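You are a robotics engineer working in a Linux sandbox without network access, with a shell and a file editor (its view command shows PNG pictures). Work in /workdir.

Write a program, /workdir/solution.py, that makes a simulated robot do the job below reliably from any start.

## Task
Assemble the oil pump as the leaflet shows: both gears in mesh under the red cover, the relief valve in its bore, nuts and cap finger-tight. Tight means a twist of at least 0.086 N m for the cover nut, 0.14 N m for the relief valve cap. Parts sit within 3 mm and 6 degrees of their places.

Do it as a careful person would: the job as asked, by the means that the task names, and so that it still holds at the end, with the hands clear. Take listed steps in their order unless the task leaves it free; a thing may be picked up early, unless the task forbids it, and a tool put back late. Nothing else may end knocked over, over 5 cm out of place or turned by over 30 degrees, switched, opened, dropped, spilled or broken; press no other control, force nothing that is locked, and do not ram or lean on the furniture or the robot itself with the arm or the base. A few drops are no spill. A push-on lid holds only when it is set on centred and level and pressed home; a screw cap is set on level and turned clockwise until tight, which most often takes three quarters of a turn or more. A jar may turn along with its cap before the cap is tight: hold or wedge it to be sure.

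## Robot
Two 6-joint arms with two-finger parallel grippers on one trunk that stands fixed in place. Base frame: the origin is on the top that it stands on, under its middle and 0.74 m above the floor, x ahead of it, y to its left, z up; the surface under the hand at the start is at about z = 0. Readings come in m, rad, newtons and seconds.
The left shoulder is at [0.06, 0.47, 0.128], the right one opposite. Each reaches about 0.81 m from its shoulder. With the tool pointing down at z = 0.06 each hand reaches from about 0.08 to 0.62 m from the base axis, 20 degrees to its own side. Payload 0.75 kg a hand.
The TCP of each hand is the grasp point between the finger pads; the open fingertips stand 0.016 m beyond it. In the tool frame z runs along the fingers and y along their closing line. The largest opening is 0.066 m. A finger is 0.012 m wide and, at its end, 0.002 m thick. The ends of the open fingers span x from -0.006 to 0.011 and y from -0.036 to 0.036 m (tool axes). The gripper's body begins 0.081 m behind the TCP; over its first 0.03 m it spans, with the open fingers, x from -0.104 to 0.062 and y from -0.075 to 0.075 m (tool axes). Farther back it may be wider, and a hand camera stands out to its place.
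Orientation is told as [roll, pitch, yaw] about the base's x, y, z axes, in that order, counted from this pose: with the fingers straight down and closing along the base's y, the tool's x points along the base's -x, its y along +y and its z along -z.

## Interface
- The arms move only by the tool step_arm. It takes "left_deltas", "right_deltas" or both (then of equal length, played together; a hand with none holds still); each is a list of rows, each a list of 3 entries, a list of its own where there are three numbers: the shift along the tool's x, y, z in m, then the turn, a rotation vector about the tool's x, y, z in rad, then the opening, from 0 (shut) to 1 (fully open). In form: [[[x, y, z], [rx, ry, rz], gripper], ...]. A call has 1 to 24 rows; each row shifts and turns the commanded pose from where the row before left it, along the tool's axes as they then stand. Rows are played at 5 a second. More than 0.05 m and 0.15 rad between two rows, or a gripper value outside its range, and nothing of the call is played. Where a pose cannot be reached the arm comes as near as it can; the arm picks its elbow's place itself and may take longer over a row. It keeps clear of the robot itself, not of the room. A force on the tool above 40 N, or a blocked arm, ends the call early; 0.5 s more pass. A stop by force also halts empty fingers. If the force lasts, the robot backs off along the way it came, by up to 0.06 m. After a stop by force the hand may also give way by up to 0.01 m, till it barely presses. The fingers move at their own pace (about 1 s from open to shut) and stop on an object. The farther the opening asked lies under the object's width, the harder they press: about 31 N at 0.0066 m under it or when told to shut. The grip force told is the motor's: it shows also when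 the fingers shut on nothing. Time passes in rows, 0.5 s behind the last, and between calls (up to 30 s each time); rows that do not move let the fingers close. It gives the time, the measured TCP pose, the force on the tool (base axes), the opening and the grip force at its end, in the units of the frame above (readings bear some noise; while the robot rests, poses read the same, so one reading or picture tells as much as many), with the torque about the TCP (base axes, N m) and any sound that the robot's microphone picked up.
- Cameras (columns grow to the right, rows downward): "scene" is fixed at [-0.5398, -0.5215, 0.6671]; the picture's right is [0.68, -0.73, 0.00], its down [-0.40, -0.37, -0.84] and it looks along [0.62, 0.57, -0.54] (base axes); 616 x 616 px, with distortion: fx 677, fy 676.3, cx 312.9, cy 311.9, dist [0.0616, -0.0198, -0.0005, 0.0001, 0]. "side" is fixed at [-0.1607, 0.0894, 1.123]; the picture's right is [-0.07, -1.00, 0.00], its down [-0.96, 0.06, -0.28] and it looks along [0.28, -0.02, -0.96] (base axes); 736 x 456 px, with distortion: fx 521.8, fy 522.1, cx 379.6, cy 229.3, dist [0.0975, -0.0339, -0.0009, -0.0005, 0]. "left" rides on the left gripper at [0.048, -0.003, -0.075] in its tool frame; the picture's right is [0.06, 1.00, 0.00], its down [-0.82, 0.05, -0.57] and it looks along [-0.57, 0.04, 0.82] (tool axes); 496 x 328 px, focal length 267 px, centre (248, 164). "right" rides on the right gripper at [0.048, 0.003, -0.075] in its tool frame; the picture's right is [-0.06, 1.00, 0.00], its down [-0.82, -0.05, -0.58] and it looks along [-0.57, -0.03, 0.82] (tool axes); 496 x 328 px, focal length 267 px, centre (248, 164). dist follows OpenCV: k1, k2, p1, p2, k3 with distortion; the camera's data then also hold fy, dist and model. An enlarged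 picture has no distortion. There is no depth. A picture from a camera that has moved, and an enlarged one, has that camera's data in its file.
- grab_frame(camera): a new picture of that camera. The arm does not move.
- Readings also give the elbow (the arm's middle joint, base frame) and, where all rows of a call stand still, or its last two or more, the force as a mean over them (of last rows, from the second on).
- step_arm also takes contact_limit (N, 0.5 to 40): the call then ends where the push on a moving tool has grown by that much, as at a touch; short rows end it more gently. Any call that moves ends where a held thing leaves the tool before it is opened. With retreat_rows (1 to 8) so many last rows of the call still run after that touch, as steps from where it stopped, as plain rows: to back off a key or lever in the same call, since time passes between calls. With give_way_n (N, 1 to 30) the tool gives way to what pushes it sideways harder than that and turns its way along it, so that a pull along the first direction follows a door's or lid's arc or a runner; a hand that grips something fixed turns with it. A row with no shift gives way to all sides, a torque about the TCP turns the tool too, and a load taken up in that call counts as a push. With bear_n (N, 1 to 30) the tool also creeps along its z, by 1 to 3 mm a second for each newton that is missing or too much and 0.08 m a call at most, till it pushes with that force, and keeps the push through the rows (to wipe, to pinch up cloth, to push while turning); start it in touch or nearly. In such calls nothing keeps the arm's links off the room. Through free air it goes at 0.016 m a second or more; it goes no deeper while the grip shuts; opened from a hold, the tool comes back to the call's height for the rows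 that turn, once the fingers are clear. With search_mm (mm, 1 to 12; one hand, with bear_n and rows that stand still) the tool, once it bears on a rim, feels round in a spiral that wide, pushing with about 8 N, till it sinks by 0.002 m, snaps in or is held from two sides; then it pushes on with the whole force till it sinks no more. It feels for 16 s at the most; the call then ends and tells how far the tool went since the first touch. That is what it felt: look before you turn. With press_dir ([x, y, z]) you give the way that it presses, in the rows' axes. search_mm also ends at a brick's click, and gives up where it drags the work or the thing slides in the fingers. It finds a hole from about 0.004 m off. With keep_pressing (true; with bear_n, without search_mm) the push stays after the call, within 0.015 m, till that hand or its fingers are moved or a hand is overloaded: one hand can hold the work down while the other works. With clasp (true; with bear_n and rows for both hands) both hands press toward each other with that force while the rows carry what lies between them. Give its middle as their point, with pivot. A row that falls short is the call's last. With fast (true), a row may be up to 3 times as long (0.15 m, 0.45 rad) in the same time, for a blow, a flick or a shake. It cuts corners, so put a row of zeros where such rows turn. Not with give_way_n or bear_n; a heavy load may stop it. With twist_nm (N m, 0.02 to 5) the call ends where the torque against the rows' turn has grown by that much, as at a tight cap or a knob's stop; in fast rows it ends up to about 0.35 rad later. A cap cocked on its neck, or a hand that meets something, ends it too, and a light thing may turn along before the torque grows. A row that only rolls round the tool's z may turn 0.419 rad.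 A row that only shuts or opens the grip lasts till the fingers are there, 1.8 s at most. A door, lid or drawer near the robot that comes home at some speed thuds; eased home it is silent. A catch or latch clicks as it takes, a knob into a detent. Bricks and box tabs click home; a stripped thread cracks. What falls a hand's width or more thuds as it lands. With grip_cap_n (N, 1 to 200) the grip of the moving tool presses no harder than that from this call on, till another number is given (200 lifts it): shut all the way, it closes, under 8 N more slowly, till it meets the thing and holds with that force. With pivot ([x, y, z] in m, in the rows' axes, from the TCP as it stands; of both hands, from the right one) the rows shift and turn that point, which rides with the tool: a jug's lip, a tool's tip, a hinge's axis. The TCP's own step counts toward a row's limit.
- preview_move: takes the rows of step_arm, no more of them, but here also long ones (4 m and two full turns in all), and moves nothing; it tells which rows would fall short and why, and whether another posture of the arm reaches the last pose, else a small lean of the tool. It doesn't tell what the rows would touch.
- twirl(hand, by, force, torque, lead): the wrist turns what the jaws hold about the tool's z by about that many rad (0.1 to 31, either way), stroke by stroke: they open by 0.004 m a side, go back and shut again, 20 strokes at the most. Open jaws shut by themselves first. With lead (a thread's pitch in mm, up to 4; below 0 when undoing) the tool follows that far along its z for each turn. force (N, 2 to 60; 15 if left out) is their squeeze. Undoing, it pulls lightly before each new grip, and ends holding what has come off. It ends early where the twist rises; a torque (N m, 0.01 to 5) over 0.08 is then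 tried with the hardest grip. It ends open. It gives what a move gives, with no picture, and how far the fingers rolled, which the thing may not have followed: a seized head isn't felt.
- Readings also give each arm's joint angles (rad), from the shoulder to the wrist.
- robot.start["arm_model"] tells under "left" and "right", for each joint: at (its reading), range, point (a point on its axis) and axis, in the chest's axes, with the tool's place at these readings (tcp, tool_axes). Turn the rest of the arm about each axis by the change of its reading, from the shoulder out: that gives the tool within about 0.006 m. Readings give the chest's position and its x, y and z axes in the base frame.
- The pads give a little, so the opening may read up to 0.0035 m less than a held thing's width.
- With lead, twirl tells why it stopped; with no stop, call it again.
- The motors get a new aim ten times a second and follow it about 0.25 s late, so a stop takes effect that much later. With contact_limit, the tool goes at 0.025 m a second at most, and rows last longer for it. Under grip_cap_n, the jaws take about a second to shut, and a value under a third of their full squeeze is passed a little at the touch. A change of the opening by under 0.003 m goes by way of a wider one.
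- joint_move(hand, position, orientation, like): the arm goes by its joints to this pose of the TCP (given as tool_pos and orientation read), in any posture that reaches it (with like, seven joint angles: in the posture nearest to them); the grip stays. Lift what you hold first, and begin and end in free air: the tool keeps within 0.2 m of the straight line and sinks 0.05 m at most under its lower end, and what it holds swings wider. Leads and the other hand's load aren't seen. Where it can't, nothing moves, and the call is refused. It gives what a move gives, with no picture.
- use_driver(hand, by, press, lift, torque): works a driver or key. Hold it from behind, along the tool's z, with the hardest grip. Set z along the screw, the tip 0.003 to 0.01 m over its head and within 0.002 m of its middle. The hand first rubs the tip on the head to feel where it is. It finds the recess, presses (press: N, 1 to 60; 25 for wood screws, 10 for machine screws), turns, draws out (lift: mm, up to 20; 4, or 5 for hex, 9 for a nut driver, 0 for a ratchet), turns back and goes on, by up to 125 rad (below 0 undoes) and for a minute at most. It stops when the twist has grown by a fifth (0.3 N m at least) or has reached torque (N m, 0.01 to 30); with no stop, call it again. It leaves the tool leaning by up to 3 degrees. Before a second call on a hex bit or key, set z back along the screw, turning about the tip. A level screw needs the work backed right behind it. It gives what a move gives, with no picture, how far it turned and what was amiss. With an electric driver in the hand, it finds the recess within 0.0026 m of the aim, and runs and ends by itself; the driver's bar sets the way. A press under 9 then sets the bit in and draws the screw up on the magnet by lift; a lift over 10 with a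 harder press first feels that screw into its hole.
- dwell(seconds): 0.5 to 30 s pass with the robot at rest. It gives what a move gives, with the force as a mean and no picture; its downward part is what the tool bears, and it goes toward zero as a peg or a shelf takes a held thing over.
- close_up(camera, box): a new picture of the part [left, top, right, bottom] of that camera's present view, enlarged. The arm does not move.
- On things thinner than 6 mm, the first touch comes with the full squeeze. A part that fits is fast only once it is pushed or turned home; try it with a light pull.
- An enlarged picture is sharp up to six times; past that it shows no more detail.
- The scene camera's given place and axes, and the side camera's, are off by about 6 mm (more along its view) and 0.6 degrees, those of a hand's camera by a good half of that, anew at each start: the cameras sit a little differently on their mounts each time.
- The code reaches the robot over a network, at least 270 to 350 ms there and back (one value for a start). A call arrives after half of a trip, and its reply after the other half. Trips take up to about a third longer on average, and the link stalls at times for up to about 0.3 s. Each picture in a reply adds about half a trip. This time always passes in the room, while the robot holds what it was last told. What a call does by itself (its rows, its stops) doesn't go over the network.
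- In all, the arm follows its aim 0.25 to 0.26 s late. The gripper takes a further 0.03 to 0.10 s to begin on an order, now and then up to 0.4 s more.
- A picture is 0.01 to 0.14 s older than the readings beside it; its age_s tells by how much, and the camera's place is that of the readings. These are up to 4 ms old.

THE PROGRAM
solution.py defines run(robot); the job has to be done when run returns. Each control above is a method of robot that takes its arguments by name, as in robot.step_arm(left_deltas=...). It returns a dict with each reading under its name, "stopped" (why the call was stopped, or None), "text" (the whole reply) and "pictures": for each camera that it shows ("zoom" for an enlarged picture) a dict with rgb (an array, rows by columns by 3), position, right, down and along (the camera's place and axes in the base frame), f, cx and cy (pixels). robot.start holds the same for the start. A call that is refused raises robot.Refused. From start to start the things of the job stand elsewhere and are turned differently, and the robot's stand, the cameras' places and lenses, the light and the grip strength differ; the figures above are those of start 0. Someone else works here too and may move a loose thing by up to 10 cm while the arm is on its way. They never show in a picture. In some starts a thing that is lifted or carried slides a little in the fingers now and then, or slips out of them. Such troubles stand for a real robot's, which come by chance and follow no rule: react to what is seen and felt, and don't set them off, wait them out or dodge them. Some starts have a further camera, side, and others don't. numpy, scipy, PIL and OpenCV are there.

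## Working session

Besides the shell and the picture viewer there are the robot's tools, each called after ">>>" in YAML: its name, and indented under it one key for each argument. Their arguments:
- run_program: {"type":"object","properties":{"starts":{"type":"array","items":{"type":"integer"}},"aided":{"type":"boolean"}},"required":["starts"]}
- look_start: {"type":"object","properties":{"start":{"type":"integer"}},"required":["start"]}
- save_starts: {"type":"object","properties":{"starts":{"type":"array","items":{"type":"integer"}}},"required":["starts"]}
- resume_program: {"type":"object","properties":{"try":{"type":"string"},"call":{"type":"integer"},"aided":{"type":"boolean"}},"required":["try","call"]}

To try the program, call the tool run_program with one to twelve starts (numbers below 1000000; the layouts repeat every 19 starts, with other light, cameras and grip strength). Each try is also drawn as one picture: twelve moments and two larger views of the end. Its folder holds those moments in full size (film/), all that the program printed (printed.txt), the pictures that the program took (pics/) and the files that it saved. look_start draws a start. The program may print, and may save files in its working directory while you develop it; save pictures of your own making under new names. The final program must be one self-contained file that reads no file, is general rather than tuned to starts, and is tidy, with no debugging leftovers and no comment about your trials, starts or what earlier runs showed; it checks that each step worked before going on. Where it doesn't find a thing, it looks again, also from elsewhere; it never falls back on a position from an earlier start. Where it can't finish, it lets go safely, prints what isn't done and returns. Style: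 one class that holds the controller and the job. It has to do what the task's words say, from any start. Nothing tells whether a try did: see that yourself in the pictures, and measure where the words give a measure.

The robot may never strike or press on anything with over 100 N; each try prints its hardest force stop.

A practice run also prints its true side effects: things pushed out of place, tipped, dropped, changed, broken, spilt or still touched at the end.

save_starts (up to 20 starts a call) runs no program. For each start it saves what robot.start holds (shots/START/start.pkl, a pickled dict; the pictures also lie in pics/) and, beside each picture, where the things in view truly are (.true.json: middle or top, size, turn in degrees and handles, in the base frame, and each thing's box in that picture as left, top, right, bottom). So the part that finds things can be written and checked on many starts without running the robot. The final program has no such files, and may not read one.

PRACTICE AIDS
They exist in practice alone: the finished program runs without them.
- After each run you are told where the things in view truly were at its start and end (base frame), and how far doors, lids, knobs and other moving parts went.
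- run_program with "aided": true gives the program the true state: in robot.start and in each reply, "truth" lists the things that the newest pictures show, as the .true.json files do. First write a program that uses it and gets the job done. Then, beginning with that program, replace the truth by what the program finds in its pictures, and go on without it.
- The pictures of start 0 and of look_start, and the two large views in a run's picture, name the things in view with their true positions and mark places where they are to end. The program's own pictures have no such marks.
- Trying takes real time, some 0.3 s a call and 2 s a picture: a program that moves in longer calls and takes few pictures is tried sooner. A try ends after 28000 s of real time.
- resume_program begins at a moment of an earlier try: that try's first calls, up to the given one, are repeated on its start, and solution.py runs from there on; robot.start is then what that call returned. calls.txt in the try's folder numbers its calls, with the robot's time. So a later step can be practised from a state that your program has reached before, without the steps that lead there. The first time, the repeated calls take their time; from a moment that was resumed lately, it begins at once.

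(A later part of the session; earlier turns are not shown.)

```bash
cd /workdir && cat src/f_bench.py src/g_job.py
```

```text
# ---------------------------------------------------------- model of the bench

# Where each kind is gripped: x and z of the pads' middle, width, turn between grips, cost.
GRIPS = {'drive': [(0, 43, 13, 18 * DEG, 0)], 'idler': [(0, 43, 13, 18 * DEG, 0)],
         'cover': [(2, 8, 56.5, np.pi, 0), (POCKET_X, 20.5, 22, 15 * DEG, 25)],
         'nut': [(0, 8, 14, 60 * DEG, 0)], 'plunger': [(0, 32.5, 6.4, 15 * DEG, 0)],
         'spring': [(0, 24, 12, 15 * DEG, 0)], 'cap': [(0, 20, 27, 60 * DEG, 0)]}
PAD_Z = 11.0
TIGHT = {'nut': 0.086, 'cap': 0.14}
# Each part's place in the body's frame, and how far over it the part begins to engage.
SEATS = {'drive': (upright(-POCKET_X, 0, POCKET_Z - TEETH_Z0), DECK_Z - POCKET_Z),
         'idler': (upright(POCKET_X, 0, POCKET_Z - TEETH_Z0, 18 * DEG), DECK_Z - POCKET_Z),
         'cover': (upright(0, 0, DECK_Z), 34.0),
         'nut': (upright(STUD_X, 0, DECK_Z + COVER_Z), STUD_Z - DECK_Z - COVER_Z),
         'plunger': (upright(0, TOWER_Y, 34), 24.0),
         'spring': (upright(0, TOWER_Y, 48), 22.0),
         'cap': (upright(0, TOWER_Y, SHOULDER_Z), TOWER_Z - SHOULDER_Z)}


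def thinned(points, spacing):
    return points[np.unique((points / spacing).round(), axis=0, return_index=True)[1]]


def tube(radius, start, end):
    """Points on the surface of a column."""
    centres = np.linspace(start, end, int(np.linalg.norm(np.subtract(end, start)) / 15) + 2)
    circle = np.pad(ring(radius, corners=int(radius / 2.5) + 4), ((0, 0), (0, 1)))
    return (centres[:, None] + circle).reshape(-1, 3)


class Part:
    """A part of the pump and what is known of it."""

    def __init__(self, kind, T):
        self.kind, self.shape, self.T = kind, SHAPES[kind], T
        self.cloud = thinned(self.shape.edges[:, :3], 3)
        self.solid = Solid(corners_of(np.c_[self.cloud.min(0), self.cloud.max(0)]))
        self.landmark = None  # its index in the calibration, while it stands on the table
        self.seat = None      # its pose in the body's frame, once it is in


class Grip:
    """A pose G of the tool in a part's frame."""

    def __init__(self, G, width, lean, cost):
        self.G, self.width, self.lean, self.cost = G, width, lean, cost
        self.wide = min(width + 12, FULL_GAP)


def grips_of(kind, leans):
    pads = pose((0 if kind in TIGHT else -3, 0, -PAD_Z))
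    return [Grip(upright(x, 0, z, turn) @ pose(rotation=rot(EY * lean) @ DOWN) @ pads, width, lean,
                 cost + (8 + 40 * abs(lean) if lean else 0))
            for x, z, width, step, cost in GRIPS[kind]
            for turn in np.arange(round(2 * np.pi / step)) * step for lean in leans]


class Bench:
    """What stands on the bench, and the poses and routes that keep clear of it."""

    def __init__(self, arms):
        self.arms = arms
        self.parts = []
        self.fixtures = {'post': (np.vstack([tube(48, (0, 0, 0), (0, 0, 60)),
                                             tube(22, (0, 0, 60), (-125, 0, 460))]), 9)}
        for arm in arms:
            self.fixtures[arm.name] = np.vstack([tube(100, arm.base, arm.base + 12 * EZ),
                                                 tube(62, arm.base, arm.base + 85 * EZ),
                                                 tube(38, arm.base, arm.base + 160 * EZ)]), 6

    def obstacles(self, but=()):
        """Points on everything except these parts, and the margin to keep from each."""
        clouds = list(self.fixtures.values())
        clouds += [(apply(part.T, part.cloud), 0 if part.seat is not None or part.kind == 'body' else 2)
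                   for part in self.parts if part not in but]
        return np.vstack([np.c_[points, np.full(len(points), margin)] for points, margin in clouds])

    def clearance(self, arm, T, gap, obstacles, load=None):
        """The room left round the gripper at tool pose T, and round the load in it."""
        solids = arm.solids(T, gap) + ([(load.solid, T @ arm.hold)] if load else [])
        near = obstacles[np.linalg.norm(obstacles[:, :3] - apply(T, -80 * EZ), axis=1) < 190]
        room = min(apply(T, corners_of(((-104, 62), (-26, 26), (-75,)), ((0,), (-75, 75), (-81,))))[:, 2].min() - 6, 40)
        for solid, at in solids if len(near) else ():
            room = min(room, (solid.outside(apply(inv(at), near[:, :3])).max(1) - near[:, 3]).min())
        return room

    def pose_cost(self, arm, T, gap, obstacles, rise):
        """How awkward it is to come down by rise to tool pose T; infinite if it cannot be done."""
        q = arm.solve(T)
        if q is None or arm.solve(raised(T, rise)) is None:
            return np.inf
        room = self.clearance(arm, T, gap, obstacles)
        high = obstacles[obstacles[:, 3] > 2]
        roomy = min(self.clearance(arm, raised(T, h), gap, high) for h in (0, rise))
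        if min(room, roomy) < 0:
            return np.inf
        reach = np.linalg.norm((apply(T, -200 * EZ) - arm.base)[:2])
        return (4 * max(5 - room, 0) + 0.5 * max(25 - roomy, 0) + 0.15 * max(reach - 480, 190 - reach, 0)
                + abs(q[5]) + 20 * max(abs(q[5]) - 2.6, 0) + 30 * max(0.6 - q[4], 0))

    def lifted(self, arm, T, height):
        """The joint angles for a pose over T, drawn in or out as far as the reach demands."""
        outward = unit((T[:3, 3] - arm.base) * (1, 1, 0))
        for shift in (0, -20, 20, -45, 45, -80):
            q = arm.solve(pose(outward * shift + EZ * height) @ T)
            if q is not None:
                return q
        return None

    @staticmethod
    def stride(a, b):
        """The number of rows that it takes from one set of joint angles to another."""
        change = np.abs(b - a)
        return max(np.linalg.norm(change[:3] * (15, 13, 11)), 7.5 * (change[0] + change[3] + change[5]), 7 * change[4])

    def route(self, arm, goal):
        """Joint waypoints from where the arm is to the goal that keep clear of everything."""
        obstacles = self.obstacles([arm.held])
        gap = max(arm.gap, arm.opening)
        start, end = arm.tool(), arm.tool(goal)

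        def room(q):
            T = arm.tool(q)
            lowest = apply(T @ arm.hold, arm.held.cloud)[:, 2].min() if arm.held else T[2, 3] - TIP_Z
            return min(lowest, self.clearance(arm, T, gap, obstacles, arm.held))

        def clear(a, b):
            key = a.tobytes() + b.tobytes()
            if key not in checked:
                steps = np.linspace(a, b, int(2 * self.stride(a, b)) + 2)
                checked[key] = all(room(q) > min(12, *[r - 2 + 3 * self.stride(q, e) for e, r in ends])
                                   for q in steps)
            return checked[key]

        checked, ends = {}, [(q, room(q)) for q in (arm.q, goal)]
        ups, downs = ([q] + [self.lifted(arm, T, h) for h in (35, 75, 120, 190)]
                      for q, T in ((arm.q, start), (goal, end)))
        random = np.random.default_rng(0)
        for detours in (0, 12, 60):
            vias = [] if detours else [None]
            while len(vias) < detours:
                place = start[:3, 3] + random.random() * (end - start)[:3, 3] + random.normal(0, 90, 3)
                place[0], place[2] = np.clip(place[0], 0, 420), random.uniform(130, 280)
                via = arm.solve(pose(place, DOWN))
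                if via is not None:
                    via[5] = arm.q[5] + (goal - arm.q)[5] * random.choice([0, 1, random.uniform(-0.5, 1.5)])
                    vias += [via] * int(abs(via[5]) < 3)
            routes = [[q for q in (arm.q, up, via, down, goal) if q is not None]
                      for up, via, down in itertools.product(ups, vias, downs)]
            for waypoints in sorted(routes, key=lambda r: sum(map(self.stride, r, r[1:]))):
                if all(map(clear, waypoints, waypoints[1:])):
                    return waypoints
        return None

    def best_grip(self, part, source, targets, rise, leans):
        """The cheapest (cost, arm, grip, target) that takes a part from one pose to another."""
        obstacles, costs = self.obstacles([part]), {}

        def cost(arm, T, gap, height):
            key = arm.name, gap, (T * (20, 20, 20, 1) + 0.123).round().astype(int).tobytes()
            if key not in costs:
                costs[key] = self.pose_cost(arm, T, gap, obstacles, height)
            return costs[key]

        best = np.inf, None, None, None
        for arm, grip in itertools.product(self.arms, grips_of(part.kind, leans)):
            T = source @ grip.G
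            if abs(T[2, 1]) < 0.17 and T[2, 2] < -0.45 and grip.cost < best[0]:
                taking = grip.cost + cost(arm, T, grip.wide, 35)
                for target in targets if taking < best[0] else ():
                    total = taking + cost(arm, target @ grip.G, grip.width + 6, rise)
                    if total < best[0]:
                        best = total, arm, grip, target
        return best


# ------------------------------------------------------------------- the job

class Setback(Exception):
    """A step did not work as planned."""


class PumpAssembly:
    """Drives the robot through the leaflet's steps."""

    def __init__(self, robot):
        self.robot = robot
        self.arms = [Arm(name, robot.start) for name in ('left', 'right')]
        self.watchers = [Camera(name, robot.start) for name in ('side', 'scene')
                         if name in robot.start['pictures']]
        self.calibration = Calibration(self.arms + self.watchers)
        self.bench = Bench(self.arms)
        self.body = None

    # ---- moving

    def order(self, control, **arguments):
        try:
            reply = getattr(self.robot, control)(**arguments)
        except self.robot.Refused as refusal:
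            raise Setback(f'{control} was refused: {refusal}') from None
        for arm in self.arms:
            arm.read(reply)
        self.reply = reply  #DBG
        return reply

    def anchor(self, arm):
        """Set the command afresh, since rows only tell changes of it; needs free air."""
        arm.command = arm.balance(arm.q)
        T = arm.chain(arm.command)[0]
        self.order('joint_move', hand=arm.name, position=(T[:3, 3] / 1000).tolist(),
                   orientation=Rotation.from_matrix(T[:3, :3] @ DOWN).as_euler('xyz').tolist(),
                   like=np.insert(arm.q, 2, 0).tolist())

    def send(self, arm, commands, **options):
        """Play joint commands as rows, splitting those that are too long."""
        rows, at = [], arm.chain(arm.command)[0]
        for command in commands:
            step = between(np.eye(4), inv(at) @ arm.chain(command)[0])
            rolls = np.array_equal(command[:5], arm.command[:5])
            pieces = int(max(np.linalg.norm(step[:3]) / 46, np.linalg.norm(step[3:]) / (0.41 if rolls else 0.145))) + 1
            for q in np.linspace(arm.command, command, pieces + 1)[1:]:
                to = arm.chain(q)[0]
                step, at = between(np.eye(4), inv(at) @ to), to
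                step[:5] *= not rolls
                rows.append([(step[:3] / 1000).tolist(), step[3:].tolist(), arm.opening / FULL_GAP])
            arm.command = command
        for first in range(0, len(rows), 24):
            reply = self.order('step_arm', **{arm.name + '_deltas': rows[first:first + 24]}, **options)
            if reply['stopped']:
                arm.command = arm.q
                if not options:
                    raise Setback(f"the {arm.name} arm was stopped: {reply['stopped']}")
                break
        return reply

    def follow(self, arm, waypoints, pace=1.0):
        """Ease through joint waypoints, leading each joint by its friction, and learn that lead."""
        run = np.r_[0, np.cumsum(list(map(Bench.stride, waypoints, waypoints[1:])))]
        count = int(run[-1] / pace) + 3
        speed = np.minimum(np.minimum(np.arange(1, count + 1) / 2, (np.arange(count, 0, -1) / 3) ** 2), 1)
        marks = np.cumsum(speed) / speed.sum() * run[-1]
        path = np.column_stack([np.interp(marks, run, joint) for joint in np.transpose(waypoints)])
        moving = np.ptp(waypoints, axis=0) > arm.LEAST_STEP
        commands, last = [], arm.q
        for q in path:
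            arm.way = np.where(moving & (q != last), np.sign(q - last), arm.way)
            commands.append(np.where(moving, q + arm.lead(q), arm.command))
            last = q
        q0 = arm.q  #DBG
        self.send(arm, commands)
        self.moves.append((arm.name, self.reply['time_s'], q0, last, arm.q, arm.command, arm.way, moving, arm.gravity(last), arm.held and arm.held.kind))  #DBG
        short = np.where(moving, last - arm.q, 0)
        if np.abs(short).max() > 0.05:
            arm.command = arm.q + arm.lead(arm.q)
            raise Setback(f'the {arm.name} arm fell short')
        for way, trim in arm.trim.items():
            trim += np.where(arm.way == way, 0.35, 0.15) * short
            np.clip(trim, -0.025, 0.025, out=trim)

    def glide(self, arm, T, pace=0.5):
        """Move the tool along a straight line."""
        start = arm.tool()
        step = between(start, T)
        pieces = int(np.linalg.norm(step[:3]) / 8) + 1
        waypoints = [arm.solve(nudged(start, step * (k + 1) / pieces)) for k in range(pieces)]
        if any(q is None or abs(q[5] - arm.q[5]) > np.pi for q in waypoints):
            raise Setback(f'a pose is out of the reach of the {arm.name} arm')
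        self.follow(arm, [arm.q] + waypoints, pace)

    def settle(self, arm, T, tolerance):
        """Glide to T and correct till the tool is within tolerance of it."""
        for _ in range(4):
            miss = between(arm.tool(), T)
            if np.linalg.norm(miss * (1, 1, 0.3, 25, 25, 15)) < tolerance:
                break
            self.glide(arm, T)
        self.log('settle', _, between(arm.tool(), T) * K)  #DBG

    def travel(self, arm, T):
        goal = arm.solve(T)
        waypoints = None if goal is None else self.bench.route(arm, goal)
        if waypoints is None:
            raise Setback(f'the {arm.name} arm has no clear way')
        self.follow(arm, waypoints)
        self.log('travel', len(waypoints), between(arm.tool(), T) * K)  #DBG

    def set_fingers(self, arm, opening, **options):
        arm.opening = float(np.clip(opening, 0, FULL_GAP))
        self.send(arm, [arm.balance(arm.q)], **options)

    def park(self, arm):
        self.travel(arm, pose(arm.base + (270, 0, 170), DOWN))

    # ---- looking

    def close_up(self, camera, T, box, but=None):
        """An enlarged view of a box given in the frame T."""
        whole = View(camera.picture, camera.eye(camera.q))
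        pixels = np.clip(whole.project(apply(T, corners_of(box))), 0, whole.size)
        size = whole.size * np.clip((np.ptp(pixels, axis=0) / whole.size).max(), 1 / 6, 1)
        corner = np.clip((pixels.min(0) + pixels.max(0) - size) / 2, 0, whole.size - size)
        reply = self.robot.close_up(camera=camera.name, box=[int(v) for v in np.r_[corner, corner + size]])
        self.note(reply)  #DBG
        return View(reply['pictures']['zoom'], whole.T, self.blockers(camera, but))

    def blockers(self, camera, but):
        parts = [(part.shape, part.T) for part in self.bench.parts if part is not but]
        if camera in self.arms:
            return camera.solids(camera.tool(), camera.gap)[:4] + parts
        return [solid for arm in self.arms for solid in arm.solids(arm.tool(), arm.gap)] + parts

    def view_of(self, camera, part, margin):
        return self.close_up(camera, part.T, np.c_[part.cloud.min(0) - margin, part.cloud.max(0) + margin], part)

    def find_fingers(self, arm):
        """Learn where the camera sits on the hand from how it sees the open fingers."""
        shape = fingers_shape(arm.gap)
        view = View(arm.picture, arm.lens())
        _, shift = view.slide(shape, np.eye(4), 8, 0.4)
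        guess = pose(view.T[:3, :2] @ shift / view.scale(np.zeros(3)))
        match = refine(shape, guess, [view], [4, 4, 4, 0.01, 0.01, 0.01], (3, 2, 1, 0.6, 0.4, 0.3))
        self.log('fingers', match.share)  #DBG
        if match.share > 0.8:
            self.calibration.add_fingers(arm, match)

    def update_places(self):
        for part in self.bench.parts:
            if part.seat is not None:
                part.T = self.body.T @ part.seat
        for arm in self.arms:
            if arm.held:
                arm.held.T = arm.tool() @ arm.hold

    def look(self, camera, part):
        """Measure a part that stands on the table."""
        self.update_places()
        doubt = np.array([9, 9, 6, 0, 0, 0.03])
        if part.landmark is not None:
            doubt = np.sqrt(np.diag(self.calibration.expected(camera, part.landmark)))
        span = 3 * doubt[:2].max() + 5
        view = self.view_of(camera, part, span)
        match = locate(view, part.shape, part.T, span, 3 * doubt[5], 2.5 * doubt[2])
        if match.share < 0.55 or match.count < 60:
            self.show('lost_' + part.kind, view, part, match)  #DBG
            raise Setback(f'the {part.kind} is not where it was')
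        part.landmark = self.calibration.add(camera, view.T, match, part.shape.reach, part.landmark)
        for other in self.bench.parts:
            if other.landmark is not None:
                other.T = self.calibration.landmark(other.landmark)
        view.T = camera.eye(camera.q)
        self.update_places()
        view.blockers = self.blockers(camera, part)
        part.T = refine(part.shape, part.T, [view], [2, 2, 0.3, 1e-4, 1e-4, 0.03], (1, 0.5, 0.3)).T
        self.update_places()
        self.show('look_' + part.kind, view, part, match)  #DBG

    def look_in_hand(self, arm):
        """Measure how the held part sits in the fingers; returns the view."""
        part = arm.held
        self.update_places()
        view = self.view_of(arm, part, 12)
        back = inv(arm.tool())
        local = view.moved(back)
        _, shift = local.slide(part.shape, arm.hold, 6, 0.5)
        guess = pose(local.T[:3, :2] @ shift / local.scale(arm.hold[:3, 3])) @ arm.hold
        match = refine(part.shape, guess, [local], [2, 0.5, 0.7, 0.02, 0.1, 0.05], (2, 1.2, 0.6, 0.4, 0.3), arm.hold)
        self.log('hold change', between(arm.hold, match.T) * K, 'gap', arm.gap)  #DBG
        arm.hold = match.T
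        self.update_places()
        self.show('held_' + part.kind, view, part, match)  #DBG
        return view

    # ---- handling

    def pick(self, arm, part, grip):
        arm.opening = FULL_GAP
        tips = part.shape.height + TIP_Z - (part.T @ grip.G)[2, 3]
        self.travel(arm, arm.tool(self.bench.lifted(arm, part.T @ grip.G, tips + 45)))
        self.look(arm, part)
        arm.opening = grip.wide
        self.settle(arm, raised(part.T @ grip.G, tips + 5), 1.5)
        self.look(arm, part)
        self.settle(arm, part.T @ grip.G, 0.8)
        self.set_fingers(arm, 0)
        self.log('gap', arm.gap, 'force', self.reply[arm.name + '_grasp_force'])  #DBG
        arm.held, arm.hold, part.landmark = part, inv(arm.tool()) @ part.T, None
        self.look_in_hand(arm)
        self.glide(arm, raised(arm.tool(), 25))
        self.look_in_hand(arm)

    def lower(self, arm, T, step=5.0):
        """Go down to T step by step; returns by how much something held the tool up."""
        trim = {way: values.copy() for way, values in arm.trim.items()}
        left = (arm.tool() - T)[2, 3]
        while left > 0.8:
            drop = min(step, left)
            self.glide(arm, raised(T, left - drop))
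            gone = left - (arm.tool() - T)[2, 3]
            left -= gone
            self.log('lower', between(arm.tool(), T) * K, self.reply[arm.name + '_ft_force'])  #DBG
            if gone < 0.3 * drop:
                arm.trim = trim
                break
        return left

    def offer(self, arm, seat, height):
        """Hold the part true over its seat, this high."""
        self.travel(arm, raised(self.body.T @ seat, height + 25) @ inv(arm.hold))
        self.look_in_hand(arm)
        self.look(arm, self.body)
        self.settle(arm, raised(self.body.T @ seat, height + 3) @ inv(arm.hold), 1.5)
        self.look_in_hand(arm)
        self.look(arm, self.body)
        self.settle(arm, raised(self.body.T @ seat, height) @ inv(arm.hold), 0.7)
```

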